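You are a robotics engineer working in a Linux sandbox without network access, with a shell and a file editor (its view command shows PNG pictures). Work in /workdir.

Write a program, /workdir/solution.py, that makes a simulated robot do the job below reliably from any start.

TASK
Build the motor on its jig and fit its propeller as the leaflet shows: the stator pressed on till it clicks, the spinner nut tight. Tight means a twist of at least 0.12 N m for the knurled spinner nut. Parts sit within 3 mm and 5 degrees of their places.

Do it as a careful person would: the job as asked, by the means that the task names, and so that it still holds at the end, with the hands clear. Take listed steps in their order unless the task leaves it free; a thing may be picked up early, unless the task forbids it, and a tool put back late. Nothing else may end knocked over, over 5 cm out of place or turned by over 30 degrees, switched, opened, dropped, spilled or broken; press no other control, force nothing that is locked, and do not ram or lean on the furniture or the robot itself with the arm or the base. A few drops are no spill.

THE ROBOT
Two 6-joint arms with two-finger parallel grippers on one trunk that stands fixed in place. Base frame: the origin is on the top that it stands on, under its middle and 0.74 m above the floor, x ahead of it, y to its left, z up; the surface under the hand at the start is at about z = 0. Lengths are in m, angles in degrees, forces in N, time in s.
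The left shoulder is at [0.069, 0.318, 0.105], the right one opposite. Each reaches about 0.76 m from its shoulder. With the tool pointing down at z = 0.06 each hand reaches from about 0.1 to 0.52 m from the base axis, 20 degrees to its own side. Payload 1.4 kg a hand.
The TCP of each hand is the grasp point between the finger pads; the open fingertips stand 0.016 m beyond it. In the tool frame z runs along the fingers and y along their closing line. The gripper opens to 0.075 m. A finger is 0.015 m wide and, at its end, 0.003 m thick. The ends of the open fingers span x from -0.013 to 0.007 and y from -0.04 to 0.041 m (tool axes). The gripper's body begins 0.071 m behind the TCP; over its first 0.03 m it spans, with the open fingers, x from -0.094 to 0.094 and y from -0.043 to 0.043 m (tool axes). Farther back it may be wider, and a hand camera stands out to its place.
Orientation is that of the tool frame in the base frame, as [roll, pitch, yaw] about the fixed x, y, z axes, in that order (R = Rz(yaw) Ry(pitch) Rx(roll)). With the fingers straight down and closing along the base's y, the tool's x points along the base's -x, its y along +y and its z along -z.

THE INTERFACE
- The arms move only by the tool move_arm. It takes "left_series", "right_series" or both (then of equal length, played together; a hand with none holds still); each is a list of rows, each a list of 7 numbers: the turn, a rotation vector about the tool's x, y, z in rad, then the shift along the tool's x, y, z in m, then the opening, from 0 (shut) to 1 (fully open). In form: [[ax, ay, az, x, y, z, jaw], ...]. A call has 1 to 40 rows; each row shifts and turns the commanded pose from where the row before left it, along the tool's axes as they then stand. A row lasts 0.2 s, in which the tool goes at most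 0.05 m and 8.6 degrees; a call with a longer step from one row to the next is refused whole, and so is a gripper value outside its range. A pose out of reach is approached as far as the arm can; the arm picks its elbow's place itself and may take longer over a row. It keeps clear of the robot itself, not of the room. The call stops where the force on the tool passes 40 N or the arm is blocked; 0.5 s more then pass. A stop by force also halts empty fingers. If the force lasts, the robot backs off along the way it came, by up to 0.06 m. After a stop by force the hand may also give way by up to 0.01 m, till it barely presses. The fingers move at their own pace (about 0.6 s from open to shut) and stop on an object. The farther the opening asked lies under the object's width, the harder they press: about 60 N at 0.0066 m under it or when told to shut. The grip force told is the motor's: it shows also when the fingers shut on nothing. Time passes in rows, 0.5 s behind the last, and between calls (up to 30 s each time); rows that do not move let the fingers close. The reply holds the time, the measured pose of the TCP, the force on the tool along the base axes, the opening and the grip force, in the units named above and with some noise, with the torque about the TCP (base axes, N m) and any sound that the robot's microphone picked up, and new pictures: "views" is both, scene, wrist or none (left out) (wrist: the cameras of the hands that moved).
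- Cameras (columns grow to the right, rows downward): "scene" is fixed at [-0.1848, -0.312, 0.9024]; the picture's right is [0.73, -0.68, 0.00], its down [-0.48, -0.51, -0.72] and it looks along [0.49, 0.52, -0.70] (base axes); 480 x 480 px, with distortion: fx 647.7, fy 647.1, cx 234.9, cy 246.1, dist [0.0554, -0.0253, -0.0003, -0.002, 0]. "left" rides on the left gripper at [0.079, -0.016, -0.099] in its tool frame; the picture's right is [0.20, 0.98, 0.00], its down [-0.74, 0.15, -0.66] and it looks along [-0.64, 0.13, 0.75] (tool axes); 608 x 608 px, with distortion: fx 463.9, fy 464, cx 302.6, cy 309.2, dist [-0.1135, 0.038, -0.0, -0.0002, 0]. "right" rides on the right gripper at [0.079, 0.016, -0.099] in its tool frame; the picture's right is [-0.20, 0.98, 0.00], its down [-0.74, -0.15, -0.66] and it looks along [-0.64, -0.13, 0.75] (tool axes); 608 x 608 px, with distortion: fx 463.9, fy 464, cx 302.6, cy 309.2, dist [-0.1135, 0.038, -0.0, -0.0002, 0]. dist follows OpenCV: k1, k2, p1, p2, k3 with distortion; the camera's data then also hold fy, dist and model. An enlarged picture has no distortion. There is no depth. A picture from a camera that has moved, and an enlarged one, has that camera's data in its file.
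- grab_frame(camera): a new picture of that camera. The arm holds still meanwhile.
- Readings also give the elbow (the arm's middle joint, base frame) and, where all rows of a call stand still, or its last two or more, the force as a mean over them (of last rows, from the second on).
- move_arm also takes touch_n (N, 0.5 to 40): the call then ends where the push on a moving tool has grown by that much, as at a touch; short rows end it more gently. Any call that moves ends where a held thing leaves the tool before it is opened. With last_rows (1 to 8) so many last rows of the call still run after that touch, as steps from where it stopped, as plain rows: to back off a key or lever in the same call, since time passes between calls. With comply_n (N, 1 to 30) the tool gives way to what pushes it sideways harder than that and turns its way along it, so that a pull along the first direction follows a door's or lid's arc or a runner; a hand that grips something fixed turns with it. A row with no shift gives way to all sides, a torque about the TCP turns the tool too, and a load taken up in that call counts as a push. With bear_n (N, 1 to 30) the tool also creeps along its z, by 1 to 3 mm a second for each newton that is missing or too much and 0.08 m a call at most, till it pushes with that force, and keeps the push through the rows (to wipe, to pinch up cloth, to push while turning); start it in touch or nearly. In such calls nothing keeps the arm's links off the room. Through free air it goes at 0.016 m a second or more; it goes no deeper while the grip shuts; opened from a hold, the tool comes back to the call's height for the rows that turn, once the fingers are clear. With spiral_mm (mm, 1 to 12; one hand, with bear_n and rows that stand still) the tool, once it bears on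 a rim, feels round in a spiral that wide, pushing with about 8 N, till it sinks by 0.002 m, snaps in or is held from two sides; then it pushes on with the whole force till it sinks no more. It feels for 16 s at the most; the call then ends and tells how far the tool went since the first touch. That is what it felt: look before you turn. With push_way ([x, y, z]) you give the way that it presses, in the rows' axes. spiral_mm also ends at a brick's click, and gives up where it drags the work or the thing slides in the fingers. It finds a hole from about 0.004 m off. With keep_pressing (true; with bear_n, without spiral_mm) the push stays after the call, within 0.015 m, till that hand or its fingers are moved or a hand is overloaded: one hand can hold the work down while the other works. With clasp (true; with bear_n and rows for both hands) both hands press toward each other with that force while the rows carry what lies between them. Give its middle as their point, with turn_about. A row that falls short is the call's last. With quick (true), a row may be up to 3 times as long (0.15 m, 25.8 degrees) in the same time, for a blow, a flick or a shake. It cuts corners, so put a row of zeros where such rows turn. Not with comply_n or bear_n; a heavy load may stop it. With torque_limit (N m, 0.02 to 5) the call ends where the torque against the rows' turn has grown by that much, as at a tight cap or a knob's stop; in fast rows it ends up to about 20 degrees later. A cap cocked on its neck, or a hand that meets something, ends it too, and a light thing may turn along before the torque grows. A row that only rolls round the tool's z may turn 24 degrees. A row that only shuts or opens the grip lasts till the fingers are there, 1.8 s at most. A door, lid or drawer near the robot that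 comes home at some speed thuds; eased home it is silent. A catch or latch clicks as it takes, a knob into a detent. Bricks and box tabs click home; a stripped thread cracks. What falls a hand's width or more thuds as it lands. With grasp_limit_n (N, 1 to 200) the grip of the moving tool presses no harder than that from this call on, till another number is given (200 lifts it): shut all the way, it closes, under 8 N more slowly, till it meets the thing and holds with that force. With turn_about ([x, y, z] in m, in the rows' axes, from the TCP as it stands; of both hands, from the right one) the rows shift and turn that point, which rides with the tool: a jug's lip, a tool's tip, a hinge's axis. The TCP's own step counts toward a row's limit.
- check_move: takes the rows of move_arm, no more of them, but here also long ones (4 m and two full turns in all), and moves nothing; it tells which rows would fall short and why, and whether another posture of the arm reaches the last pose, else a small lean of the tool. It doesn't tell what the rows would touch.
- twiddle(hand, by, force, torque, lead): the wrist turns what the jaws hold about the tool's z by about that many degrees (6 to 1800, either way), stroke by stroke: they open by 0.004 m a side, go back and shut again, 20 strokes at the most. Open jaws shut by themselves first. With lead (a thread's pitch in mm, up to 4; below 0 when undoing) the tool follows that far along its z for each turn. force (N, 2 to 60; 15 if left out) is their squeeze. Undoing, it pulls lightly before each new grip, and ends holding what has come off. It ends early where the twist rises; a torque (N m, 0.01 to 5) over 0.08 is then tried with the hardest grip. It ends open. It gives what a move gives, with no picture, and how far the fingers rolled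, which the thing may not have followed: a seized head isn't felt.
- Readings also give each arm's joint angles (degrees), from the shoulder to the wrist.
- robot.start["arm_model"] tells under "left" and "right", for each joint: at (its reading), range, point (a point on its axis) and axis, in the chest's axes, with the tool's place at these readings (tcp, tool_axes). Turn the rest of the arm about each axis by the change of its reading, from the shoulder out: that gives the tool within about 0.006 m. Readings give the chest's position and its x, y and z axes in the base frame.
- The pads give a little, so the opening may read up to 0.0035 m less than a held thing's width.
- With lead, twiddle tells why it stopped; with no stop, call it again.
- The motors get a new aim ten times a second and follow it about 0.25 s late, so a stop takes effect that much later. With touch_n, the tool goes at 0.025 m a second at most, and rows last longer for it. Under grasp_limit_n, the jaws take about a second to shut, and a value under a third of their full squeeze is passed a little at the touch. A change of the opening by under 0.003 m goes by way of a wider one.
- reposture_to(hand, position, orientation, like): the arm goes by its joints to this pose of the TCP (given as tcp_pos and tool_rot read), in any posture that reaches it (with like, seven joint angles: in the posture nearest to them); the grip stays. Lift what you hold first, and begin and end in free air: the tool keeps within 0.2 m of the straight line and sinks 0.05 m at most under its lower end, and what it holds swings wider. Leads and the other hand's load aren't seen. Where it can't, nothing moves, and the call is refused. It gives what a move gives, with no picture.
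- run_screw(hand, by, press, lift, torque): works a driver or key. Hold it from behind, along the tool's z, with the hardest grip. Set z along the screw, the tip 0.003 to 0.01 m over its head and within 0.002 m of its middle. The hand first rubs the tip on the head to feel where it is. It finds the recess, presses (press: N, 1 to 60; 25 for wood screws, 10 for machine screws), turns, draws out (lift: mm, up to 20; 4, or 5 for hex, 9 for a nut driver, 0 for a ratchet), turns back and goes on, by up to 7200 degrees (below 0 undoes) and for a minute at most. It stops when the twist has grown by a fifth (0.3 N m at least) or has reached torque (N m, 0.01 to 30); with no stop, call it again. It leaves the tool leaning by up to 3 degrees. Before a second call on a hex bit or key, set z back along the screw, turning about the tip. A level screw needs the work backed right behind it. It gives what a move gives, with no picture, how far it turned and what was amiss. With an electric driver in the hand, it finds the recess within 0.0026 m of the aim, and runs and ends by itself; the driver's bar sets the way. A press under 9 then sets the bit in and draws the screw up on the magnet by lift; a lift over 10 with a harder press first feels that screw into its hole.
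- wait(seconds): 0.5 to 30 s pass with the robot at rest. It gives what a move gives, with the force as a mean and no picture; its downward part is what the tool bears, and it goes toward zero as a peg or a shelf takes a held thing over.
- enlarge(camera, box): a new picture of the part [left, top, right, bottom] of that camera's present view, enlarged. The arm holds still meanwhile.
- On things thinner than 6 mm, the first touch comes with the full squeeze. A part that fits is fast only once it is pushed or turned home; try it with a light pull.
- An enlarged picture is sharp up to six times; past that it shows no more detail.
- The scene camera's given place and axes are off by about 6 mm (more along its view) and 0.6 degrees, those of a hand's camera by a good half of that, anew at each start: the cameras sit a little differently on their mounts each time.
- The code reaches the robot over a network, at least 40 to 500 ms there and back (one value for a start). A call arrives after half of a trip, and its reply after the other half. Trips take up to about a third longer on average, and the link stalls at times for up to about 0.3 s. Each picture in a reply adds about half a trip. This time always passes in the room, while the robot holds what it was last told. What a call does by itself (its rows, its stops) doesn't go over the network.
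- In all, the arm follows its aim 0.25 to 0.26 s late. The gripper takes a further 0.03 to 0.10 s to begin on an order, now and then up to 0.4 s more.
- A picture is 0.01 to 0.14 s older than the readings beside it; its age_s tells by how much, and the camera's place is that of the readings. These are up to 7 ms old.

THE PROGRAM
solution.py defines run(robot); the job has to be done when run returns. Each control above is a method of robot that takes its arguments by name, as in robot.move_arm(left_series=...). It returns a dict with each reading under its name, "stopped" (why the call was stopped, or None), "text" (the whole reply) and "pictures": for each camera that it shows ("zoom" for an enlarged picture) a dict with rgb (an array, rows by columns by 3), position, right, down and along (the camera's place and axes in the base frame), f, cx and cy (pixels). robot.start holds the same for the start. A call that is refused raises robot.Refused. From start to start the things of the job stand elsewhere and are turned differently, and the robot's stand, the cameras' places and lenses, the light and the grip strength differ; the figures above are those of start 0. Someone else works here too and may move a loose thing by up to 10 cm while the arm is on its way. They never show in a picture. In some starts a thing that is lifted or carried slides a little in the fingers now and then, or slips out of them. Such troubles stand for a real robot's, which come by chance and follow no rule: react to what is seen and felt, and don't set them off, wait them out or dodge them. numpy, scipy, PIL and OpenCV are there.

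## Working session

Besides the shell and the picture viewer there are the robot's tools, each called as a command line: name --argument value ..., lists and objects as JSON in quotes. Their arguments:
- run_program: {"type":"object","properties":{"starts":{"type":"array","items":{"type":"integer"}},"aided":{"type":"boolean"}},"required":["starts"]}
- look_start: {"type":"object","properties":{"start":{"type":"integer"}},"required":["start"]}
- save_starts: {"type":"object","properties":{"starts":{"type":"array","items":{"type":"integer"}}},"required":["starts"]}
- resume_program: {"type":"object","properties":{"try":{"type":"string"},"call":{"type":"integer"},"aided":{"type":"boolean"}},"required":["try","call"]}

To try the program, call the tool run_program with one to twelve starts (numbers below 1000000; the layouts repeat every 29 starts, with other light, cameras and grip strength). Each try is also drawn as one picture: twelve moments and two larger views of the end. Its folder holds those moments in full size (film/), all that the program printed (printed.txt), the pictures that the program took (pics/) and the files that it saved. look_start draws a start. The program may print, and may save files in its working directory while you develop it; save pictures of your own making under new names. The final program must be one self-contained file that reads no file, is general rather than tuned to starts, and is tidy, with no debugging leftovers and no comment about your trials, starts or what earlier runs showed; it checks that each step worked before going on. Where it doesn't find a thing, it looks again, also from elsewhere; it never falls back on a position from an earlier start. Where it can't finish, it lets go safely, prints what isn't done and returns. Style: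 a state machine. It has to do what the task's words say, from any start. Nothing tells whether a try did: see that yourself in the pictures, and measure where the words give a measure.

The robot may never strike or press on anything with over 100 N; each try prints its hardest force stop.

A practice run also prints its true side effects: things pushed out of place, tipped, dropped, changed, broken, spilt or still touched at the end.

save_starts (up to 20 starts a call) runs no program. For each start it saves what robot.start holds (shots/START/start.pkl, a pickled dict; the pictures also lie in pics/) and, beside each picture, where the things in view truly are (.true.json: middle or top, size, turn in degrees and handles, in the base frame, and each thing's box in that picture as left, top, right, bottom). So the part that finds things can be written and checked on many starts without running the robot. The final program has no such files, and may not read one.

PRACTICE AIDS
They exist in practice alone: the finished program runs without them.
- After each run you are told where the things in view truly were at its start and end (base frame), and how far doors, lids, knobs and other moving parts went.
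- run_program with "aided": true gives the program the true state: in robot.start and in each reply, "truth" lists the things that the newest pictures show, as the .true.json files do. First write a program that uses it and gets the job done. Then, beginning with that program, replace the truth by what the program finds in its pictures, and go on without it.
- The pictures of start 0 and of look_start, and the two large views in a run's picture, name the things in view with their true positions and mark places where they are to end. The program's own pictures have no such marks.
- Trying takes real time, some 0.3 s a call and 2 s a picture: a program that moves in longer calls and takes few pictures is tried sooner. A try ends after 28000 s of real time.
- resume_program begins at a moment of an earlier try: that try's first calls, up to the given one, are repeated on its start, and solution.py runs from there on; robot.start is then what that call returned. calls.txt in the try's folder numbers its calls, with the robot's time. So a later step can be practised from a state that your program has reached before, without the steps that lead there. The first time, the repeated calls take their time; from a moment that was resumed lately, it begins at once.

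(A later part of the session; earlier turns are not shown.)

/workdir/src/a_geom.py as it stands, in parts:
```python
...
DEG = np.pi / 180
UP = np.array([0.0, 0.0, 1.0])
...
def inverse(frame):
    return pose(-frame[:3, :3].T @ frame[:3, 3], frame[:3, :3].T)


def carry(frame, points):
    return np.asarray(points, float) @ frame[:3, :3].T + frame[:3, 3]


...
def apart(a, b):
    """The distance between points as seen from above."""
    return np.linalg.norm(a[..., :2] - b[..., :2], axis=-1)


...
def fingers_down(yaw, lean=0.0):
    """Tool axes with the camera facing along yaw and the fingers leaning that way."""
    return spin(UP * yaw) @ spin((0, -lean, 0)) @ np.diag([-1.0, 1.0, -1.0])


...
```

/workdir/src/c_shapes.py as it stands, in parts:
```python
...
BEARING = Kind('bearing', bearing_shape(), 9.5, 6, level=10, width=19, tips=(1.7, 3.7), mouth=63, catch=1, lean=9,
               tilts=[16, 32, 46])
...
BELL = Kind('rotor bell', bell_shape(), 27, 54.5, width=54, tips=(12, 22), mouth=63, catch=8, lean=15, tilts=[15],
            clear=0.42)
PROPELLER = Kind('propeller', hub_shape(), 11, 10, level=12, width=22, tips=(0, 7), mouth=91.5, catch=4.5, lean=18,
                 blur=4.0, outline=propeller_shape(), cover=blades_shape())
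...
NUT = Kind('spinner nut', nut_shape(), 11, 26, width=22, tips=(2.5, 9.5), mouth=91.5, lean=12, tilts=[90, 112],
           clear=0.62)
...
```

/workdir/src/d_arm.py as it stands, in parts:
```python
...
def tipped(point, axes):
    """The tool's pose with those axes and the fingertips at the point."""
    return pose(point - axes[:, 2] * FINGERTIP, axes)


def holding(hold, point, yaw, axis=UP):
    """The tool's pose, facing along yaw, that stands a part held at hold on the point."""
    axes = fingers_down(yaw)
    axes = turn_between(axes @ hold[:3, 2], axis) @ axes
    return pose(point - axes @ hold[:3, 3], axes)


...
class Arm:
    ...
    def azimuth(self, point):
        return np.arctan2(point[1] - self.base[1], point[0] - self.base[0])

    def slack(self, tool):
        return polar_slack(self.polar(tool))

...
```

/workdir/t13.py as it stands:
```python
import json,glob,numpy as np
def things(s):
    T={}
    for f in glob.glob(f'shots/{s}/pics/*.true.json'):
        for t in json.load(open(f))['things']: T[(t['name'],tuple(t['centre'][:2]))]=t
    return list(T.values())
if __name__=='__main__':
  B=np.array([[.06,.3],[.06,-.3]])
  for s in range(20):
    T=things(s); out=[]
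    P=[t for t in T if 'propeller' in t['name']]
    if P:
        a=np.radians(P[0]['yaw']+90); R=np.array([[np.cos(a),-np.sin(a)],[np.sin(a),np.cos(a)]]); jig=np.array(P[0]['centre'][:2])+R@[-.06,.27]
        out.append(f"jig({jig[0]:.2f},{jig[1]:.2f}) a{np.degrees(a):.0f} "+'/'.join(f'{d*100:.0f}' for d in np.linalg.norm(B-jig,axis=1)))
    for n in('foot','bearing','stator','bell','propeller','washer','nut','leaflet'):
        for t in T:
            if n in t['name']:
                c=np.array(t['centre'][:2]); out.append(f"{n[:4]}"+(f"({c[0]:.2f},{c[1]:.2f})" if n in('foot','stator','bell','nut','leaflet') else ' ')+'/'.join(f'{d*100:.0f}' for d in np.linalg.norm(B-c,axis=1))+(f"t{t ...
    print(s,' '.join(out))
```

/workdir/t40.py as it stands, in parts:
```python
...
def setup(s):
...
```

```bash
cd /workdir; sed -n 520,560p runs/041_start79/out.txt | cut -c1-230; echo ...; sed -n 625,640p runs/041_start79/out.txt | cut -c1-230; cat src/d_arm.py
```

```text
 697.9    #284 red washer [334.9 -48.1  86.8] tilt [-0.7 -0.5] yaw 1.8 sup 0.46 moved [-1.3 -0.4 -4. ]
 697.9 NEGATIVE spinner nut
 697.9    route right 0 stops to [318.8 -63.  167. ] crowd 0.0 slack 9.7
 701.2    #285 jig with the foot [335.6 -47.9  -0.7] tilt [ 0.1 -0. ] yaw 1.7 sup 0.73 moved [ 0.2 -0.3 -0. ]
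 701.2    #286 rotor bell [337.  -48.1  35.6] tilt [-0.6  0.2] yaw -10.1 sup 0.76 moved [ 0.1  0.1 -0.2]
 701.2    #287 spinner nut [335.9 -47.8  85.8] tilt [-0.1 -0.4] yaw 1.7 sup 0.35 moved [-0.6  0.1  0.2]
 701.2    #288 spinner nut [333.2 -49.4  89.6] tilt [1.7 0.1] yaw 1.7 sup 0.31 moved [-3.2 -1.5 -1. ]
 701.2 NEGRESULT spinner nut False
 701.2    route right 0 stops to [325.5 -58.6 168.8] crowd 0.0 slack 5.8
 706.0    #289 jig with the foot [334.3 -47.6   0.3] tilt [ 0.4 -0.2] yaw 1.7 sup 0.77 moved [-1.3  0.3  1. ]
 706.0    #290 rotor bell [335.5 -47.8  36.9] tilt [0.1 0. ] yaw -9.7 sup 0.76 moved [-0.4  0.1  0.3]
 706.0    #291 spinner nut [335.5 -49.6  86.5] tilt [ 0.4 -0.3] yaw 1.7 sup 0.42 moved [-0.  -1.8 -0.3]
 706.0    #292 spinner nut [335.5 -49.8  91.3] tilt [-0.6 -0.2] yaw 1.7 sup 0.33 moved [-0.1 -2.  -0.5]
 706.0 NEGRESULT spinner nut False
 706.0 == FIND spinner nut
 706.0 == INSPECT spinner nut
 706.0    grasp by left direct False roll 110 lean -30 skew 30 slope 0 strip 
 706.0    route right 0 stops to [ 315.3 -391.2  295.6] crowd 0.0 slack 2.9
 713.7    route left 2 stops to [ 129.1 -165.1  106.7] crowd 0.0 slack 2.9
 720.7    #293 about left [82. 30.  0. 70. 54. 89.  0.] leaflet True nut[ 397 -339]0.37/0 nut[ 132 -229]0.67/1
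 720.7    #294 spinner nut [ 131.6 -227.6    6.1] tilt [-0.3  1.5] yaw 0.0 sup 0.8 moved [-0.2  1.3  1.2]
 720.7    grasp by left direct False roll 110 lean -33 skew 33 slope 0 strip 
 720.7 == GRASP spinner nut
 720.7    route left 2 stops to [ 139.1 -223.4   64.8] crowd 0.0 slack 10.5
 729.3    #295 spinner nut [ 127.3 -226.4    3. ] tilt [-0.  -0.4] yaw 0.0 sup 0.82 moved [-4.2  1.2 -3.1]
 732.4    #296 spinner nut [ 127.6 -227.4    3.7] tilt [-0.2 -0.2] yaw 0.0 sup 0.87 moved [ 0.2 -0.9  0.7]
 739.2    #297 spinner nut [ 128.3 -227.4    3.3] tilt [-0.5 -0.2] yaw 0.0 sup 0.92 moved [ 0.7 -0.1 -0.4]
 741.2    closed [-3.9 -0.3 22.1] w 20.2 60.3
 742.6    #298 spinner nut [ 128.2 -226.1   16.5] tilt [-1.3 -0.1] yaw -0.0 sup 0.87 moved [ 0.4  0.2 -0.1]
 742.6 == RELAY spinner nut
 742.6    route left 2 stops to [211.6 -62.1  95.6] crowd 0.0 slack 6.6
 753.0    #299 spinner nut [220.4 -58.7  71.9] tilt [0.  2.1] yaw 166.4 sup 0.87 moved [ 0.1 -0.6 -0.2]
 760.7 == INSPECT spinner nut
 760.7    grasp by right direct True roll 10 lean 6 skew 6 slope 0 strip 
 760.7    route left 2 stops to [307.4 393.2 289.4] crowd 0.0 slack 2.9
 769.0    route right 0 stops to [212.8 -73.1 124.2] crowd 0.0 slack 3.5
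 772.9    #300 about right [54. 11.  0. 93. 79. 87. -1.] leaflet True nut[ 397 -339]0.37/0 nut[228 -59]0.65/1
 772.9    #301 spinner nut [227.5 -58.9   1.5] tilt [-0.   0.2] yaw -0.0 sup 0.8 moved [-0.1 -0.1 -0.2]
 772.9    grasp by right direct True roll 10 lean 6 skew 6 slope 0 strip 
 772.9 == GRASP spinner nut
 772.9    route right 0 stops to [226.8 -60.4  60. ] crowd 0.0 slack 13.3
...
 903.4    grasp by right direct True roll 0 lean 6 skew 6 slope 0 strip 
 903.4    route right 0 stops to [205.8 -54.2 124.2] crowd 0.0 slack 6.9
 907.0    #328 about right [ 65.   9.   0.  96.  78.  88. -56.] leaflet True nut[ 397 -339]0.37/0
 907.0    #329 spinner nut [199.  -42.8   2.3] tilt [ 0.4 -1.1] yaw -7.6 sup 0.83 moved [0.  0.2 2.3]
 907.0    grasp by right direct True roll 0 lean 6 skew 5 slope 0 strip 
 907.0 == GRASP spinner nut
 907.0    route right 0 stops to [198.3 -44.4  60.8] crowd 0.0 slack 9.0
 912.2    #330 spinner nut [200.  -43.3   1.7] tilt [-0.6 -0.2] yaw -7.6 sup 0.82 moved [ 1.  -0.5 -0.5]
 914.8    #331 spinner nut [199.5 -43.2   1.5] tilt [-0.6 -0.5] yaw -7.6 sup 0.84 moved [-0.5  0.1 -0.3]
 917.5    #332 spinner nut [198.3 -42.4   1.3] tilt [-0.6 -0.8] yaw -7.6 sup 0.87 moved [-1.2  0.8 -0.1]
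 919.4    closed [ 0.5  1.3 21.4] w 20.7 60.2
 920.8    #333 spinner nut [197.4 -47.1  11.5] tilt [-0.8 -0.9] yaw -7.5 sup 0.89 moved [0.2 0.3 0.3]
 920.8 == FIT spinner nut
 920.8 == RELAY spinner nut
 920.8    route right 2 stops to [139.8 -21.1  96.1] crowd 0.0 slack 14.8
 924.7    #334 spinner nut [138.8 -20.5  74.8] tilt [ 0.2 -0.1] yaw 5.2 sup 0.92 moved [-0.1 -0.   0.1]


# ---------------------------------------------------------------- the arms

FULL_OPENING = 0.075
FINGERTIP = 15.8 * MM
SAG = 0.01
OCTAHEDRON = np.vstack([np.eye(3), -np.eye(3)])


class Trouble(Exception):
    """A step did not work out."""


class Blocked(Trouble):
    """The robot kept an arm from coming too near to the robot itself."""


def tipped(point, axes):
    """The tool's pose with those axes and the fingertips at the point."""
    return pose(point - axes[:, 2] * FINGERTIP, axes)


def holding(hold, point, yaw, axis=UP):
    """The tool's pose, facing along yaw, that stands a part held at hold on the point."""
    axes = fingers_down(yaw)
    axes = turn_between(axes @ hold[:3, 2], axis) @ axes
    return pose(point - axes @ hold[:3, 3], axes)


def pinched(kind, hold):
    """Where a part sits once the pads have centred it and set it square between them."""
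    middle, axis = carry(hold, (0, 0, kind.tips + 0.003)), hold[:3, 2]
    turn = turn_between(axis, unit(axis * (1, 0, 1)))
    return pose(middle * (1, 0, 1), turn) @ shifted(hold, -middle)


def skew_of(hold):
    """The angle between the fingers and the axis of a part at that pose in the tool's frame."""
    return np.arccos(np.clip(-hold[2, 2], -1, 1))


def facing(tool):
    return np.arctan2(tool[1, 1], tool[0, 1]) - np.pi / 2


class Link:
    """The robot, with its newest readings and the sounds that it has heard."""

    def __init__(self, robot):
        self.robot, self.state, self.heard = robot, dict(robot.start), set()

    def call(self, control, **arguments):
        try:
            reply = getattr(self.robot, control)(**arguments)
        except self.robot.Refused as refusal:
            raise Trouble(f'{control} was refused: {refusal}') from refusal
        self.state.update(reply)
        self.heard.update(sound for sound in ('snap', 'crack') if sound in reply.get('text', ''))
        return reply


class Arm:
    """One arm with its camera.

    tool is the measured pose, corrected for the joints' offsets. aim is where the tool would be
    if nothing were in its way: the joints are soft, so it presses with about 1 N for each
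    millimetre that the aim lies beyond what it touches.
    """

    def __init__(self, link, side):
        self.link, self.side, self.outward = link, side, 1 if side == 'left' else -1
        self.base = np.array([0.06, 0.3 * self.outward, 0.105])
        self.opening = min(self.reading('grip_width'), FULL_OPENING)
        self.offsets = np.zeros(6)
        self.lens = View(link.call('grab_frame', camera=side)['pictures'][side])
        self.mount = inverse(self.read_pose()) @ self.lens.frame
        self.aim, self.parked = self.tool, False
        self.held, self.hold = None, None

    def reading(self, name):
        return self.link.state[f'{self.side}_{name}']

    def read_pose(self):
        return pose(self.reading('tcp_pos'), Rotation.from_euler('xyz', self.reading('tool_rot'), degrees=True).as_matrix())

    def corrected(self, read):
        return from_polar(self.base, to_polar(self.base, read) + self.offsets)

    def polar(self, tool):
        """The polar pose that the motors read when the tool is there."""
        return to_polar(self.base, tool) - self.offsets

    @property
    def tool(self):
        return self.corrected(self.read_pose())

    def azimuth(self, point):
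        return np.arctan2(point[1] - self.base[1], point[0] - self.base[0])

    def slack(self, tool):
        return polar_slack(self.polar(tool))

    def raised(self, azimuth, lean=32 * DEG, roll=0.0):
        """A pose with the upper arm nearly upright and the hand high and close in."""
        joints = (azimuth, -10 * DEG, 108 * DEG - lean, 82 * DEG, 0.0, roll)
        return from_polar(self.base, joints_polar(joints) + self.offsets)

    def grips(self, kind):
        return 0.93 * kind.width - 0.004 < self.reading('grip_width') < kind.width + 0.002

    # -- the room that it takes

    def hand(self, tool):
        """Groups of points on the hand and on what it holds."""
        opening = self.held.width if self.held else self.opening
        groups = [carry(tool, points) for points in hand_sections(round(opening / MM))]
        return groups + [carry(tool @ self.hold, self.held.skin)] if self.held else groups

    def lowest(self, tool):
        return np.vstack(self.hand(tool))[:, 2].min()

    def limbs(self, tool):
        """The shoulder, the elbow, and groups of points on the wrist and the forearm."""
        polar = to_polar(self.base, tool)
        out, lift, pitch = level_way(polar[0]), polar_joints(polar)[0][1], polar[3]
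        shoulder = self.base + SHOULDER_OUT * out
        elbow = shoulder + UPPER_ARM * (np.sin(lift) * out + np.cos(lift) * UP)
        wrist = self.base + (polar[1] - WRIST_LINK * np.sin(pitch)) * out + (polar[2] - WRIST_LINK * np.cos(pitch)) * UP
        housing = carry(from_polar(self.base, polar * (1, 1, 1, 1, 1, 0)), WRIST_HOUSING)
        return shoulder, elbow, [housing, (np.linspace(elbow, wrist, 4)[:, None] + 0.035 * OCTAHEDRON).reshape(-1, 3)]

    def upper_arm(self, tool):
        shoulder, elbow, _ = self.limbs(tool)
        return Hull((np.array([shoulder - UP * 0.1, shoulder, elbow])[:, None] + 0.055 * OCTAHEDRON).reshape(-1, 3) / MM)

    def gap_to_itself(self, tool):
        """How far the hand is from the arm's own pedestal and upper arm, going by what the motors read."""
        read = from_polar(self.base, self.polar(tool))
        hand, (shoulder, elbow, _) = np.vstack(self.hand(read)), self.limbs(read)
        gaps = [solid.gap(hand - self.base * (1, 1, 0)).min() for solid in PEDESTAL]
        return min(*gaps, distance_to_line(hand, shoulder, elbow).min() - 0.034)

    def solids(self, tool):
        return [Hull(points / MM) for points in self.hand(tool) + self.limbs(tool)[2]] + [self.upper_arm(tool)]

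    # -- moving

    def play(self, rows, **options):
        """Gives whether the torque limit ended the move; any other stop is trouble."""
        rows = [[*map(float, row), float(self.opening / FULL_OPENING)] for row in rows]
        for first in range(0, len(rows), 40):
            reply = self.link.call('move_arm', **{f'{self.side}_series': rows[first:first + 40]}, **options)
            stopped = reply['stopped']
            blocked = 'would meet' in reply['text'] and np.linalg.norm(self.tool[:3, 3] - self.aim[:3, 3]) > 0.008
            if stopped or blocked:
                self.aim = shifted(self.tool, -UP * SAG)
            if stopped and 'torque_limit' in options and 'torque' in stopped:
                return True
            if stopped:
                raise Trouble(f'the {self.side} arm was stopped: {stopped}')
            if blocked:
                raise Blocked(f'the {self.side} arm has come too near to the robot itself')
        return False

    def way(self, start, goal, stride):
        """Poses that lead from start to goal, sweeping about the arm's base, a row's step apart."""
        ends = to_polar(self.base, start), to_polar(self.base, goal)
        trial = [from_polar(self.base, polar) for polar in np.linspace(*ends, 7)]
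        steps = [inverse(a) @ b for a, b in zip(trial, trial[1:])]
        count = 6 * max(max(np.linalg.norm(step[:3, 3]) / stride, np.linalg.norm(spin_vector(step[:3, :3])) / (7.5 * DEG))
                        for step in steps)
        return [from_polar(self.base, polar) for polar in np.linspace(*ends, int(count) + 2)[1:]]

    def follow(self, *legs, **options):
        """Lead the aim through legs of (goal, stride)."""
        poses = [self.aim]
        for goal, stride in legs:
            poses += self.way(poses[-1], goal, stride)
        read = [from_polar(self.base, self.polar(there)) for there in poses]
        steps = [inverse(a) @ b for a, b in zip(read, read[1:])]
        self.aim, self.parked = poses[-1], False
        return self.play([[*spin_vector(step[:3, :3]), *step[:3, 3]] for step in steps], **options)

    def move(self, *goals, stride=0.035):
        """Go through the goals in free air, making up for where the tool has come to rest."""
        self.aim = self.tool
        self.follow(*((goal, stride) for goal in goals))

    def settle(self, goal, stride=0.035):
        self.move(goal, stride=stride)
        self.move(goal, stride=stride)

    def push(self, *shifts, stride=0.0017):
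        self.follow(*((shifted(self.aim, shift), stride) for shift in np.cumsum(shifts, axis=0)))

    def relax(self):
        self.follow((self.tool, 0.005))

    def ease(self):
        """After a descent, take the weight off the joints' friction, so that a jolt won't let the tool sink."""
        self.push(UP * 0.004 * apart(self.tool[:3, 3], self.base), stride=0.005)

    def tap(self, shift, lift, drop, twist=0.0):
        """Rise, shift and come down, always from the same side so that the joints' friction repeats."""
        aside = 0.004 * level_way(self.azimuth(self.aim[:3, 3]) + np.pi / 2)
        top = shifted(swung(self.aim, self.aim[:3, 3], UP * twist), shift * (1, 1, 0) + UP * lift)
        self.follow((shifted(self.aim, 0.7 * lift * UP), 0.01), (shifted(top, aside), 0.01), (shifted(top, aside), 0.01),
                    (top, 0.002), (shifted(top, -drop * UP), 0.0017))

    def lower_to(self, point, tolerance, normal):
        """Work the tool down onto the point against the joints' friction, or as far as it goes without pressing.

        The tolerance counts along the normal.
        """
        for _ in range(8):
            miss = point - self.tool[:3, 3]
            aside, rise = np.hypot(miss[0], miss[1]) > 0.002, miss @ normal / normal[2]
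            if not aside and abs(rise) < tolerance:
                return
            if np.linalg.norm(self.tool[:3, 3] - self.aim[:3, 3]) > 0.012:
                break
            if aside or rise > 0:
                self.tap(miss, 0.009, 0.0085 - miss[2])
            else:
                self.push(UP * rise * (0.7 if rise < -0.002 else 1.0), stride=0.002)
        self.relax()

    def lift(self):
        """Raise what has been gripped; gives whether it came along."""
        clear = self.tool[2, 3] + 0.005
        self.move(shifted(self.tool, UP * 0.018), stride=0.005)
        if self.tool[2, 3] < clear:
            self.push(UP * 0.007, stride=0.005)
        return self.tool[2, 3] > clear

    def touch_down(self):
        """Sink till something carries the hand's load."""
        start, bottom = self.tool, self.lowest(self.tool)
        for depth in np.arange(min(bottom, 0.016), bottom + 0.02, 0.004):
            self.follow((shifted(start, -UP * depth), 0.002))
            if self.tool[2, 3] - self.aim[2, 3] > 0.004:
                break

    def set_jaws(self, opening):
        self.opening = float(np.clip(opening, 0, FULL_OPENING))
        self.play([np.zeros(6)])

    # -- looking

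    def screens(self):
        return [(gripper(round(self.reading('grip_width') / MM)), self.tool)]

    def look(self):
        return View(self.link.call('grab_frame', camera=self.side)['pictures'][self.side], self.tool @ self.mount)

    def look_at(self, point, radius):
        """An enlarged picture that takes in a ball of that radius about the point."""
        self.lens.frame, size = self.tool @ self.mount, self.lens.size
        half = np.clip(radius * self.lens.scale(point), size / 11, size / 2)
        middle = np.clip(self.lens.project(point), half, size - half)
        box = [int(edge) for edge in (*(middle - half), *(middle + half))]
        return View(self.link.call('enlarge', camera=self.side, box=box)['pictures']['zoom'], self.lens.frame)

    def calibrate_camera(self):
        """Find where the camera sits on the hand from its view of the open fingertips."""
        self.set_jaws(FULL_OPENING)
        tips = [carry(self.tool, (-0.003, side * FULL_OPENING / 2, 0.008)) for side in (-1, 1)]
        views = [self.look_at(tip, 0.017) for tip in tips]
        for view in views:
            view.frame = self.mount
        shape, depths = fingertips(), np.arange(-14, 15) * 0.7 * MM
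        found = scan(views[0], shape, [pose()], lattice(0.011, 0.5 * MM, depths), grain=0.4 * MM)[0]
        ray = unit(carry(found, (0, -FULL_OPENING / 2, 0.014)) - self.mount[:3, 3])
        found = scan(views[1], shape, [found], np.outer(np.arange(-80, 81) * 0.25 * MM, ray), grain=0.4 * MM)[0]
        found, support, _ = fit(views, shape, found, (0.005,) * 3 + (0.002,) * 3, reach=0.8 * MM, prior=pose())
        if support > 0.5:
            self.mount = inverse(found) @ self.mount
        return support > 0.5


def calibrate_arms(arms, looks, jig):
    """Set the arms' offsets so that all looks of (arm, read pose, jig in the tool's frame) agree on one level jig."""
    usual = np.array([1.5 * DEG, 5 * MM, 5 * MM, 3 * DEG, 2.5 * DEG, 3 * DEG])

    def misses(values):
        for arm, offsets in zip(arms, values[3:].reshape(-1, 6)):
            arm.offsets = offsets * usual
        out = [values[3:]]
        for arm, read, seen in looks:
            frame, far = arm.corrected(read) @ seen, (np.linalg.norm(seen[:3, 3] - arm.mount[:3, 3]) / 0.25) ** 2
            out += [(frame[:3, 3] - (*values[:2], 0)) / (1.2 * MM * far), frame[:2, 2] / (0.25 * DEG * far),
                    [wrap(heading(frame) - values[2], np.pi / 2) / (0.4 * DEG * far)]]
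        return np.concatenate(out)

    start = np.concatenate([jig[:2, 3], [heading(jig)], *(arm.offsets / usual for arm in arms)])
    best = least_squares(misses, start, loss='soft_l1', f_scale=2.0).x
    misses(best)
    return upright(*best[:2], 0, best[2])
```

```bash
cd /workdir; cat t32.py; cat t51.py; cat t59.py; cat src/a_geom.py
```

```text
exec(open('dv.py').read())
import re
class FakeArm(Arm):
    def __init__(s,side):
        s.side,s.outward=side,1 if side=='left' else -1; s.base=np.array([0.06,0.3*s.outward,0.105]); s.opening=FULL_OPENING; s.offsets=np.zeros(6)
        s.mount=pose((0.079,-0.016*s.outward,-0.099),Rotation.from_matrix(np.array([[0.2*s.outward,0.98,0],[-0.74,0.15*s.outward,-0.66],[-0.64,0.13*s.outward,0.75]]).T).as_matrix())
        s.held=s.hold=None; s.parked=True; s._tool=s.raised(20*DEG*s.outward)
        s.lens=View(dict(rgb=np.zeros((608,608,3),np.uint8),f=464,cx=303,cy=309,dist=[-.1135,.038,0,0,0]),s.mount)
    tool=property(lambda s:s._tool)
if __name__=='__main__':
    R=FakeArm('right'); R.opening=0.034
    for r in pickle.load(open('runs/025_start5/mast.pkl','rb')):
        m=re.search(r'\(row (\d+): the arm would meet the robot',r['text'])
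        def gaps(p):
            sh,el,gr=R.limbs(p); return [round(MAST.gap(g).min()*1e3) for g in R.hand(p)+gr]
        if m:
            k=int(m.group(1))-1; print('hit',mm(r['poses'][k][:3,3]),gaps(r['poses'][k]),'last ok',gaps(r['poses'][k-1]))
        elif 'every' in r['text']: print('ok',mm(r['poses'][-1][:3,3]),gaps(r['poses'][-1]), np.min([gaps(p) for p in r['poses']],axis=0))
exec(open("t32.py").read().rsplit("if __name__",1)[0])
def things(s):
    T={}
    for f in glob.glob(f'shots/{s}/pics/*.true.json'):
        for t in json.load(open(f))['things']: T[t['name']+str(np.round(t['centre'][1]*30))]=t
    return list(T.values())
exec(open('t40.py').read().split('\n',2)[2].split("if __name__")[0])
NAMES={'ball bearing':BEARING,'brass spacer':SPACER,'red washer':WASHER,'rotor bell':BELL,'motor foot':FOOT,'copper wound stator':STATOR}
for s in (5,10,17,19,22,23,24,25,26,27,28):
    plan,B,H=setup(s)
    for a in plan.arms: a._tool=plan.berth(a)
    parts=[t for t in plan.T if t['name'] in NAMES]
    plan.bench.sightings=[Sighting(NAMES[t['name']],upright(*t['centre'][:2],t['centre'][2]-NAMES[t['name']].height/2),1) for t in parts]
    plan.motor=[(FOOT,upright(0,0,.035))]
    for t in parts:
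        if t['tilt']>8:
            k=NAMES[t['name']]; c=np.array(t['centre'])
            for way in ((90,-90,0,180) if k in RINGS else (0,90,180,270)):
                fr=swung(upright(*c-UP*k.height/2),c,np.cross(UP,level_way(way*DEG))*t['tilt']*DEG); t0=time.time()
                out=[]
                for arm,fit_ in ((B,True),(B,False),(H,False)):
                    cost,axes=plan.grasp(arm,k,fr,fit_)
                    out.append('-' if axes is None else f"{cost:.2f} lean {-np.arcsin(axes[2,0])/DEG:.0f} skew {skew_of(inverse(pose(rotation=axes))@fr)/DEG:.0f} slope {np.arcsin(axes[2,1])/DEG:.0f} roll {wrap(facing(axes)-arm.azimuth(c))/DEG:.0f}")
                print(s,k.name[-6:],t['tilt'],way,B.side,' | '.join(out),f'{time.time()-t0:.1f}s')
import glob,re,collections,numpy as np
R=collections.defaultdict(list); N=collections.defaultdict(list)
for f in sorted(glob.glob('runs/03[3-7]_start*/out.txt')+glob.glob('runs/04*_start*/out.txt')):
    L=open(f).read().split('\n'); nb=0
    for i,l in enumerate(L):
        m=re.search(r'== CHECK (.*)',l)
        if not m: continue
        k=m.group(1); blk=[]
        for x in L[i+1:]:
            if '==' in x: nxt=x; break
            blk.append(x)
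        looks=[];
        for x in blk:
            if 'jig' in x and '#' in x and (not looks or looks[-1]): looks.append([])
            mm=re.search(r'#\d+ '+k+r' \[.*sup ([\d.]+)',x)
            if mm and looks: looks[-1].append(float(mm.group(1)))
        looks=[max(q) for q in looks if q]
        bad=any('TROUBLE' in x for x in blk)
        if k=='bearing':
            k+=str(nb); nb+=not bad
        (N if bad else R)[k].append((looks,f[5:-8],[x for x in blk if 'TROUBLE' in x][:1]))
for k,v in R.items():
    s=sorted((q[0][-1],q[1],len(q[0])) for q in v if q[0]); print(k,len(s),'median',s[len(s)//2][0],s[:5])
for k,v in N.items():
    for q in v: print('NEG',k,q[0],q[1],q[2][0][20:90])
from enum import Enum, auto
from functools import cached_property, lru_cache, partial
from itertools import product

import cv2
import numpy as np
from scipy.optimize import least_squares
from scipy.spatial import ConvexHull
from scipy.spatial.transform import Rotation

MM = 1e-3
DEG = np.pi / 180
UP = np.array([0.0, 0.0, 1.0])


# ---------------------------------------------------------------- rigid poses

def pose(position=(0, 0, 0), rotation=None):
    out = np.eye(4)
    out[:3, 3] = position
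    if rotation is not None:
        out[:3, :3] = rotation
    return out


def spin(vector):
    return cv2.Rodrigues(np.asarray(vector, float))[0]


def spin_vector(rotation):
    return Rotation.from_matrix(rotation).as_rotvec()


def upright(x, y, z, yaw=0.0):
    return pose((x, y, z), spin(UP * yaw))


def inverse(frame):
    return pose(-frame[:3, :3].T @ frame[:3, 3], frame[:3, :3].T)


def carry(frame, points):
    return np.asarray(points, float) @ frame[:3, :3].T + frame[:3, 3]


def shifted(frame, offset):
    return pose(frame[:3, 3] + offset, frame[:3, :3])


def unit(vector):
    return vector / (np.linalg.norm(vector, axis=-1, keepdims=True) + 1e-12)


def turn_between(a, b):
    axis = np.cross(a, b)
    return spin(unit(axis) * np.arctan2(np.linalg.norm(axis), np.dot(a, b)))


def wrap(angle, period=2 * np.pi):
    return (angle + period / 2) % period - period / 2


def heading(frame):
    return np.arctan2(frame[1, 0], frame[0, 0])


def tilt_of(frame):
    return np.arccos(np.clip(frame[2, 2], -1, 1))


def apart(a, b):
    """The distance between points as seen from above."""
    return np.linalg.norm(a[..., :2] - b[..., :2], axis=-1)


def level_way(angle):
    return np.array([np.cos(angle), np.sin(angle), 0.0])


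def swung(frame, centre, turn):
    """The frame, turned about a point by a rotation vector."""
    return pose(centre, spin(turn)) @ shifted(frame, -centre)


def distance_to_line(points, start, end):
    along = np.clip((points - start) @ (end - start) / ((end - start) @ (end - start)), 0, 1)
    return np.linalg.norm(points - start - along[:, None] * (end - start), axis=1)


def fingers_down(yaw, lean=0.0):
    """Tool axes with the camera facing along yaw and the fingers leaning that way."""
    return spin(UP * yaw) @ spin((0, -lean, 0)) @ np.diag([-1.0, 1.0, -1.0])


# ---------------------------------------------------------------- kinematics

UPPER_ARM, FOREARM, FOREARM_BEND = 0.264, 0.25224, 13.76 * DEG
SHOULDER_OUT, WRIST_LINK, HAND_LENGTH, FINGER_OFFSET = 0.02, 0.074, 0.1663, 0.044
JOINT_LOW = np.array([-148, -88, 2, -88, -88, -118]) * DEG
JOINT_HIGH = np.array([148, 118, 150, 88, 88, 118]) * DEG


def to_polar(base, tool):
    """Azimuth, radius and height of the wrist about the arm's base; pitch, swing and roll."""
    x, z = tool[:3, 0], tool[:3, 2]
    wrist = tool[:3, 3] - FINGER_OFFSET * x - HAND_LENGTH * z - base
    azimuth = np.arctan2(wrist[1], wrist[0])
    out = np.array([np.cos(azimuth), np.sin(azimuth), 0.0])
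    swing = np.arcsin(np.clip(z[1] * out[0] - z[0] * out[1], -1, 1))
    pitch = np.arctan2(z @ out, z[2]) % (2 * np.pi)
    rest = np.cos(pitch) * out - np.sin(pitch) * UP
    roll = np.arctan2(np.linalg.det([z, rest, x]), x @ rest)
    return np.array([azimuth, np.hypot(wrist[0], wrist[1]), wrist[2], pitch, swing, roll])


def from_polar(base, polar):
    azimuth, radius, height, pitch, swing, roll = polar
    axes = spin(UP * azimuth) @ spin((0, pitch, 0)) @ spin((-swing, 0, 0)) @ spin(UP * roll)
    wrist = base + (radius * np.cos(azimuth), radius * np.sin(azimuth), height)
    return pose(wrist + FINGER_OFFSET * axes[:, 0] + HAND_LENGTH * axes[:, 2], axes)


def polar_joints(polar):
    """Joint angles of a polar pose, and how much farther the arm could stretch."""
    azimuth, radius, height, pitch, swing, roll = polar
    out = radius - SHOULDER_OUT - WRIST_LINK * np.sin(pitch)
    up = height - WRIST_LINK * np.cos(pitch)
    span = np.hypot(out, up)
    bend = np.arccos(np.clip((span ** 2 - UPPER_ARM ** 2 - FOREARM ** 2) / (2 * UPPER_ARM * FOREARM), -1, 1))
    shoulder = np.arctan2(out, up) - np.arctan2(FOREARM * np.sin(bend), UPPER_ARM + FOREARM * np.cos(bend))
    elbow = bend + FOREARM_BEND
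    return np.array([azimuth, shoulder, elbow, pitch - shoulder - elbow, swing, roll]), UPPER_ARM + FOREARM - span


def joints_polar(joints):
    azimuth, shoulder, elbow, wrist, swing, roll = joints
    forearm, pitch = shoulder + elbow - FOREARM_BEND, shoulder + elbow + wrist
    radius = SHOULDER_OUT + UPPER_ARM * np.sin(shoulder) + FOREARM * np.sin(forearm) + WRIST_LINK * np.sin(pitch)
    height = UPPER_ARM * np.cos(shoulder) + FOREARM * np.cos(forearm) + WRIST_LINK * np.cos(pitch)
    return np.array([azimuth, radius, height, pitch, swing, roll])


def polar_slack(polar):
    """Room to the nearest limit, counted in degrees or in millimetres of stretch."""
    joints, stretch = polar_joints(polar + (0, 0, 0.012, 0, 0, 0))
    return min(np.min(joints - JOINT_LOW) / DEG, np.min(JOINT_HIGH - joints) / DEG, stretch / MM)
```

```bash
cd /workdir; cat t40.py | head -30; grep -n "offsets" runs/041_start79/out.txt | cut -c1-250; cat > t60.py <<'EOF'
exec(open("t32.py").read().rsplit("if __name__",1)[0])
exec(open('t51.py').read().split("NAMES=")[0].split("\n",1)[1])
for s in range(29):
    plan,B,H=setup(s)
    row=[]
    for kind in (BEARING,BELL,PROPELLER,NUT):
        sl=[]
        for lean in np.arange(0,19,3)*DEG:
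            if lean>kind.lean+1e-6: break
            hold=inverse(tipped(UP*kind.tips,fingers_down(0,lean))); point=carry(plan.jig,(0,0,kind.mouth+.014)); az=B.azimuth(point)
            sl.append(round(max(B.slack(holding(hold,point,az+y*DEG)) for y in range(-100,101,10)),1))
        row.append(f'{kind.name[-4:]} {sl}')
    print(s,round(apart(B.base,plan.jig[:3,3]),3),*row)
EOF
python3 t60.py | sed 's/np.float64//g; s/[()]//g'
```

```text
exec(open("t32.py").read().rsplit("if __name__",1)[0])
exec(open('t13.py').read().split("if __name__")[0])
def setup(s):
    T=things(s); P=[t for t in T if 'propeller' in t['name']][0]
    a=np.radians(P['yaw']+90); R=np.array([[np.cos(a),-np.sin(a)],[np.sin(a),np.cos(a)]]); jig=np.array(P['centre'][:2])+R@[-.06,.27]
    arms=[FakeArm('left'),FakeArm('right')]; plan=Planner(arms); plan.jig=upright(*jig,0,a)
    loc=carry(inverse(plan.jig),CELLS.reshape(-1,3)).reshape(CELLS.shape)
    on=(loc[...,1]>-0.66)&(loc[...,1]<0.75)&(loc[...,0]<0.40)&(loc[...,0]>-0.45)
    b=plan.bench; b.weight[:]=1; b.mat[:]=on; b.bare=on.copy(); b.fence=b.trace_fence()
    L=[t for t in T if 'leaflet' in t['name']]
    plan.T=T; plan.L=L
    B,H=sorted(arms,key=lambda a:apart(a.base,plan.jig[:3,3]))
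    return plan,B,H
if __name__=='__main__':
  for s in range(20):
    plan,B,H=setup(s)
    if s in(1,13,4): print(plan.L)
    for a in plan.arms: a._tool=plan.berth(a)
    t=time.time(); H.opening=WEDGE_OPENING
    yaw,(lean,f,l)=plan.bracing(H,B); c=plan.jig[:3,3]
    print(s,mm(c[:2]),B.side,'berth',[round(a.polar(a.tool)[0]/DEG) for a in plan.arms],'turn',round((yaw-H.azimuth(c))/DEG),'lean',round(lean/DEG),'window',round((f-yaw)/DEG),round((l-yaw)/DEG),'slack',round(H.slack(plan.wedge(yaw))),'low',mm(H.lowest(plan.wedge(yaw))),'free',np.round(np.array(plan.free_stroke(B))/DEG),round(time.time()-t,1))
35:  65.9    offsets [ 0.24  2.77 -2.4   0.69  0.7  -0.22] [ 1.71  0.06  0.65 -2.6  -2.62  1.43] [335.2 -48.9   0.3] [-0.  -0.1]
0 0.268 ring [16.6, 18.8, 21.8, 24.7] bell [13.3, 15.6, 18.5, 21.5, 24.4, 27.4] ller [9.9, 12.2, 15.1, 18.1, 21.0, 24.0, 26.9]  nut [9.4, 11.6, 14.6, 17.5, 20.5]
1 0.296 ring [16.4, 17.8, 21.1, 24.4] bell [13.2, 14.6, 17.9, 21.2, 24.4, 27.7] ller [9.8, 11.2, 14.5, 17.7, 21.0, 24.3, 27.6]  nut [9.2, 10.6, 13.9, 17.2, 20.5]
2 0.367 ring [13.0, 12.4, 16.3, 20.5] bell [9.8, 9.1, 12.9, 17.2, 21.4, 25.5] ller [6.3, 5.5, 9.3, 13.6, 17.9, 22.1, 26.2]  nut [5.7, 4.9, 8.7, 13.0, 17.3]
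3 0.224 ring [16.6, 19.0, 21.4, 23.9] bell [13.3, 15.7, 18.2, 20.6, 23.0, 25.4] ller [9.9, 12.3, 14.8, 17.2, 19.6, 22.1, 24.5]  nut [9.3, 11.8, 14.2, 16.6, 19.1]
4 0.367 ring [13.0, 12.4, 16.3, 20.5] bell [9.8, 9.1, 12.9, 17.2, 21.4, 25.5] ller [6.3, 5.5, 9.3, 13.6, 17.9, 22.1, 26.2]  nut [5.7, 4.9, 8.7, 13.0, 17.3]
5 0.367 ring [13.0, 12.4, 16.3, 20.5] bell [9.8, 9.1, 12.9, 17.2, 21.4, 25.5] ller [6.3, 5.5, 9.3, 13.6, 17.9, 22.1, 26.2]  nut [5.7, 4.9, 8.7, 13.0, 17.3]
6 0.296 ring [16.4, 17.8, 21.1, 24.4] bell [13.2, 14.6, 17.9, 21.2, 24.4, 27.7] ller [9.8, 11.2, 14.5, 17.7, 21.0, 24.3, 27.6]  nut [9.2, 10.6, 13.9, 17.2, 20.5]
7 0.334 ring [15.1, 15.3, 19.1, 22.8] bell [11.9, 12.0, 15.8, 19.6, 23.3, 27.1] ller [8.5, 8.5, 12.3, 16.1, 19.9, 23.7, 27.4]  nut [7.9, 7.9, 11.8, 15.6, 19.3]
8 0.307 ring [16.2, 17.2, 20.7, 24.1] bell [12.9, 14.0, 17.4, 20.8, 24.3, 27.7] ller [9.5, 10.6, 14.0, 17.4, 20.8, 24.3, 27.7]  nut [8.9, 10.0, 13.4, 16.8, 20.3]
9 0.196 ring [16.1, 18.2, 20.3, 22.4] bell [12.9, 15.0, 17.0, 19.1, 21.2, 23.2] ller [9.5, 11.6, 13.7, 15.8, 17.9, 19.9, 22.0]  nut [8.9, 11.0, 13.1, 15.2, 17.3]
10 0.307 ring [16.2, 17.2, 20.7, 24.1] bell [12.9, 14.0, 17.4, 20.8, 24.3, 27.7] ller [9.5, 10.6, 14.0, 17.4, 20.8, 24.3, 27.7]  nut [8.9, 10.0, 13.4, 16.8, 20.3]
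11 0.367 ring [13.0, 12.4, 16.3, 20.5] bell [9.8, 9.1, 12.9, 17.2, 21.4, 25.5] ller [6.3, 5.5, 9.3, 13.6, 17.9, 22.1, 26.2]  nut [5.7, 4.9, 8.7, 13.0, 17.3]
12 0.286 ring [16.5, 18.3, 21.4, 24.6] bell [13.3, 15.0, 18.2, 21.4, 24.5, 27.7] ller [9.9, 11.6, 14.8, 17.9, 21.1, 24.3, 27.4]  nut [9.3, 11.0, 14.2, 17.4, 20.5]
13 0.351 ring [14.2, 13.8, 17.8, 21.7] bell [10.9, 10.5, 14.5, 18.5, 22.5, 26.4] ller [7.5, 7.0, 10.9, 15.0, 19.0, 23.0, 26.9]  nut [6.9, 6.4, 10.3, 14.4, 18.4]
14 0.367 ring [13.0, 12.4, 16.3, 20.5] bell [9.8, 9.1, 12.9, 17.2, 21.4, 25.5] ller [6.3, 5.5, 9.3, 13.6, 17.9, 22.1, 26.2]  nut [5.7, 4.9, 8.7, 13.0, 17.3]
15 0.24 ring [16.6, 19.1, 21.8, 24.4] bell [13.3, 15.9, 18.5, 21.1, 23.7, 26.3] ller [9.9, 12.5, 15.1, 17.7, 20.3, 23.0, 25.6]  nut [9.4, 11.9, 14.5, 17.2, 19.8]
16 0.367 ring [13.0, 12.4, 16.3, 20.5] bell [9.8, 9.1, 12.9, 17.2, 21.4, 25.5] ller [6.3, 5.5, 9.3, 13.6, 17.9, 22.1, 26.2]  nut [5.7, 4.9, 8.7, 13.0, 17.3]
17 0.367 ring [13.0, 12.4, 16.3, 20.5] bell [9.8, 9.1, 12.9, 17.2, 21.4, 25.5] ller [6.3, 5.5, 9.3, 13.6, 17.9, 22.1, 26.2]  nut [5.7, 4.9, 8.7, 13.0, 17.3]
18 0.273 ring [16.6, 18.7, 21.7, 24.7] bell [13.3, 15.5, 18.5, 21.5, 24.5, 27.5] ller [9.9, 12.1, 15.1, 18.1, 21.1, 24.1, 27.1]  nut [9.3, 11.5, 14.5, 17.5, 20.5]
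19 0.224 ring [16.6, 19.0, 21.4, 23.9] bell [13.3, 15.7, 18.2, 20.6, 23.0, 25.4] ller [9.9, 12.3, 14.8, 17.2, 19.6, 22.1, 24.5]  nut [9.3, 11.8, 14.2, 16.6, 19.1]
20 0.273 ring [16.6, 18.7, 21.7, 24.7] bell [13.3, 15.5, 18.5, 21.5, 24.5, 27.5] ller [9.9, 12.1, 15.1, 18.1, 21.1, 24.1, 27.1]  nut [9.3, 11.5, 14.5, 17.5, 20.5]
21 0.367 ring [13.0, 12.4, 16.3, 20.5] bell [9.8, 9.1, 12.9, 17.2, 21.4, 25.5] ller [6.3, 5.5, 9.3, 13.6, 17.9, 22.1, 26.2]  nut [5.7, 4.9, 8.7, 13.0, 17.3]
22 0.224 ring [16.6, 19.0, 21.4, 23.9] bell [13.3, 15.7, 18.2, 20.6, 23.0, 25.4] ller [9.9, 12.3, 14.8, 17.2, 19.6, 22.1, 24.5]  nut [9.3, 11.8, 14.2, 16.6, 19.1]
23 0.268 ring [16.6, 18.8, 21.8, 24.7] bell [13.3, 15.6, 18.5, 21.5, 24.4, 27.4] ller [9.9, 12.2, 15.1, 18.1, 21.0, 24.0, 26.9]  nut [9.4, 11.6, 14.6, 17.5, 20.5]
24 0.367 ring [13.0, 12.4, 16.3, 20.5] bell [9.8, 9.1, 12.9, 17.2, 21.4, 25.5] ller [6.3, 5.5, 9.3, 13.6, 17.9, 22.1, 26.2]  nut [5.7, 4.9, 8.7, 13.0, 17.3]
25 0.273 ring [16.6, 18.7, 21.7, 24.7] bell [13.3, 15.5, 18.5, 21.5, 24.5, 27.5] ller [9.9, 12.1, 15.1, 18.1, 21.1, 24.1, 27.1]  nut [9.3, 11.5, 14.5, 17.5, 20.5]
26 0.307 ring [16.2, 17.2, 20.7, 24.1] bell [12.9, 14.0, 17.4, 20.8, 24.3, 27.7] ller [9.5, 10.6, 14.0, 17.4, 20.8, 24.3, 27.7]  nut [8.9, 10.0, 13.4, 16.8, 20.3]
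27 0.367 ring [13.0, 12.4, 16.3, 20.5] bell [9.8, 9.1, 12.9, 17.2, 21.4, 25.5] ller [6.3, 5.5, 9.3, 13.6, 17.9, 22.1, 26.2]  nut [5.7, 4.9, 8.7, 13.0, 17.3]
28 0.367 ring [13.0, 12.4, 16.3, 20.5] bell [9.8, 9.1, 12.9, 17.2, 21.4, 25.5] ller [6.3, 5.5, 9.3, 13.6, 17.9, 22.1, 26.2]  nut [5.7, 4.9, 8.7, 13.0, 17.3]
```

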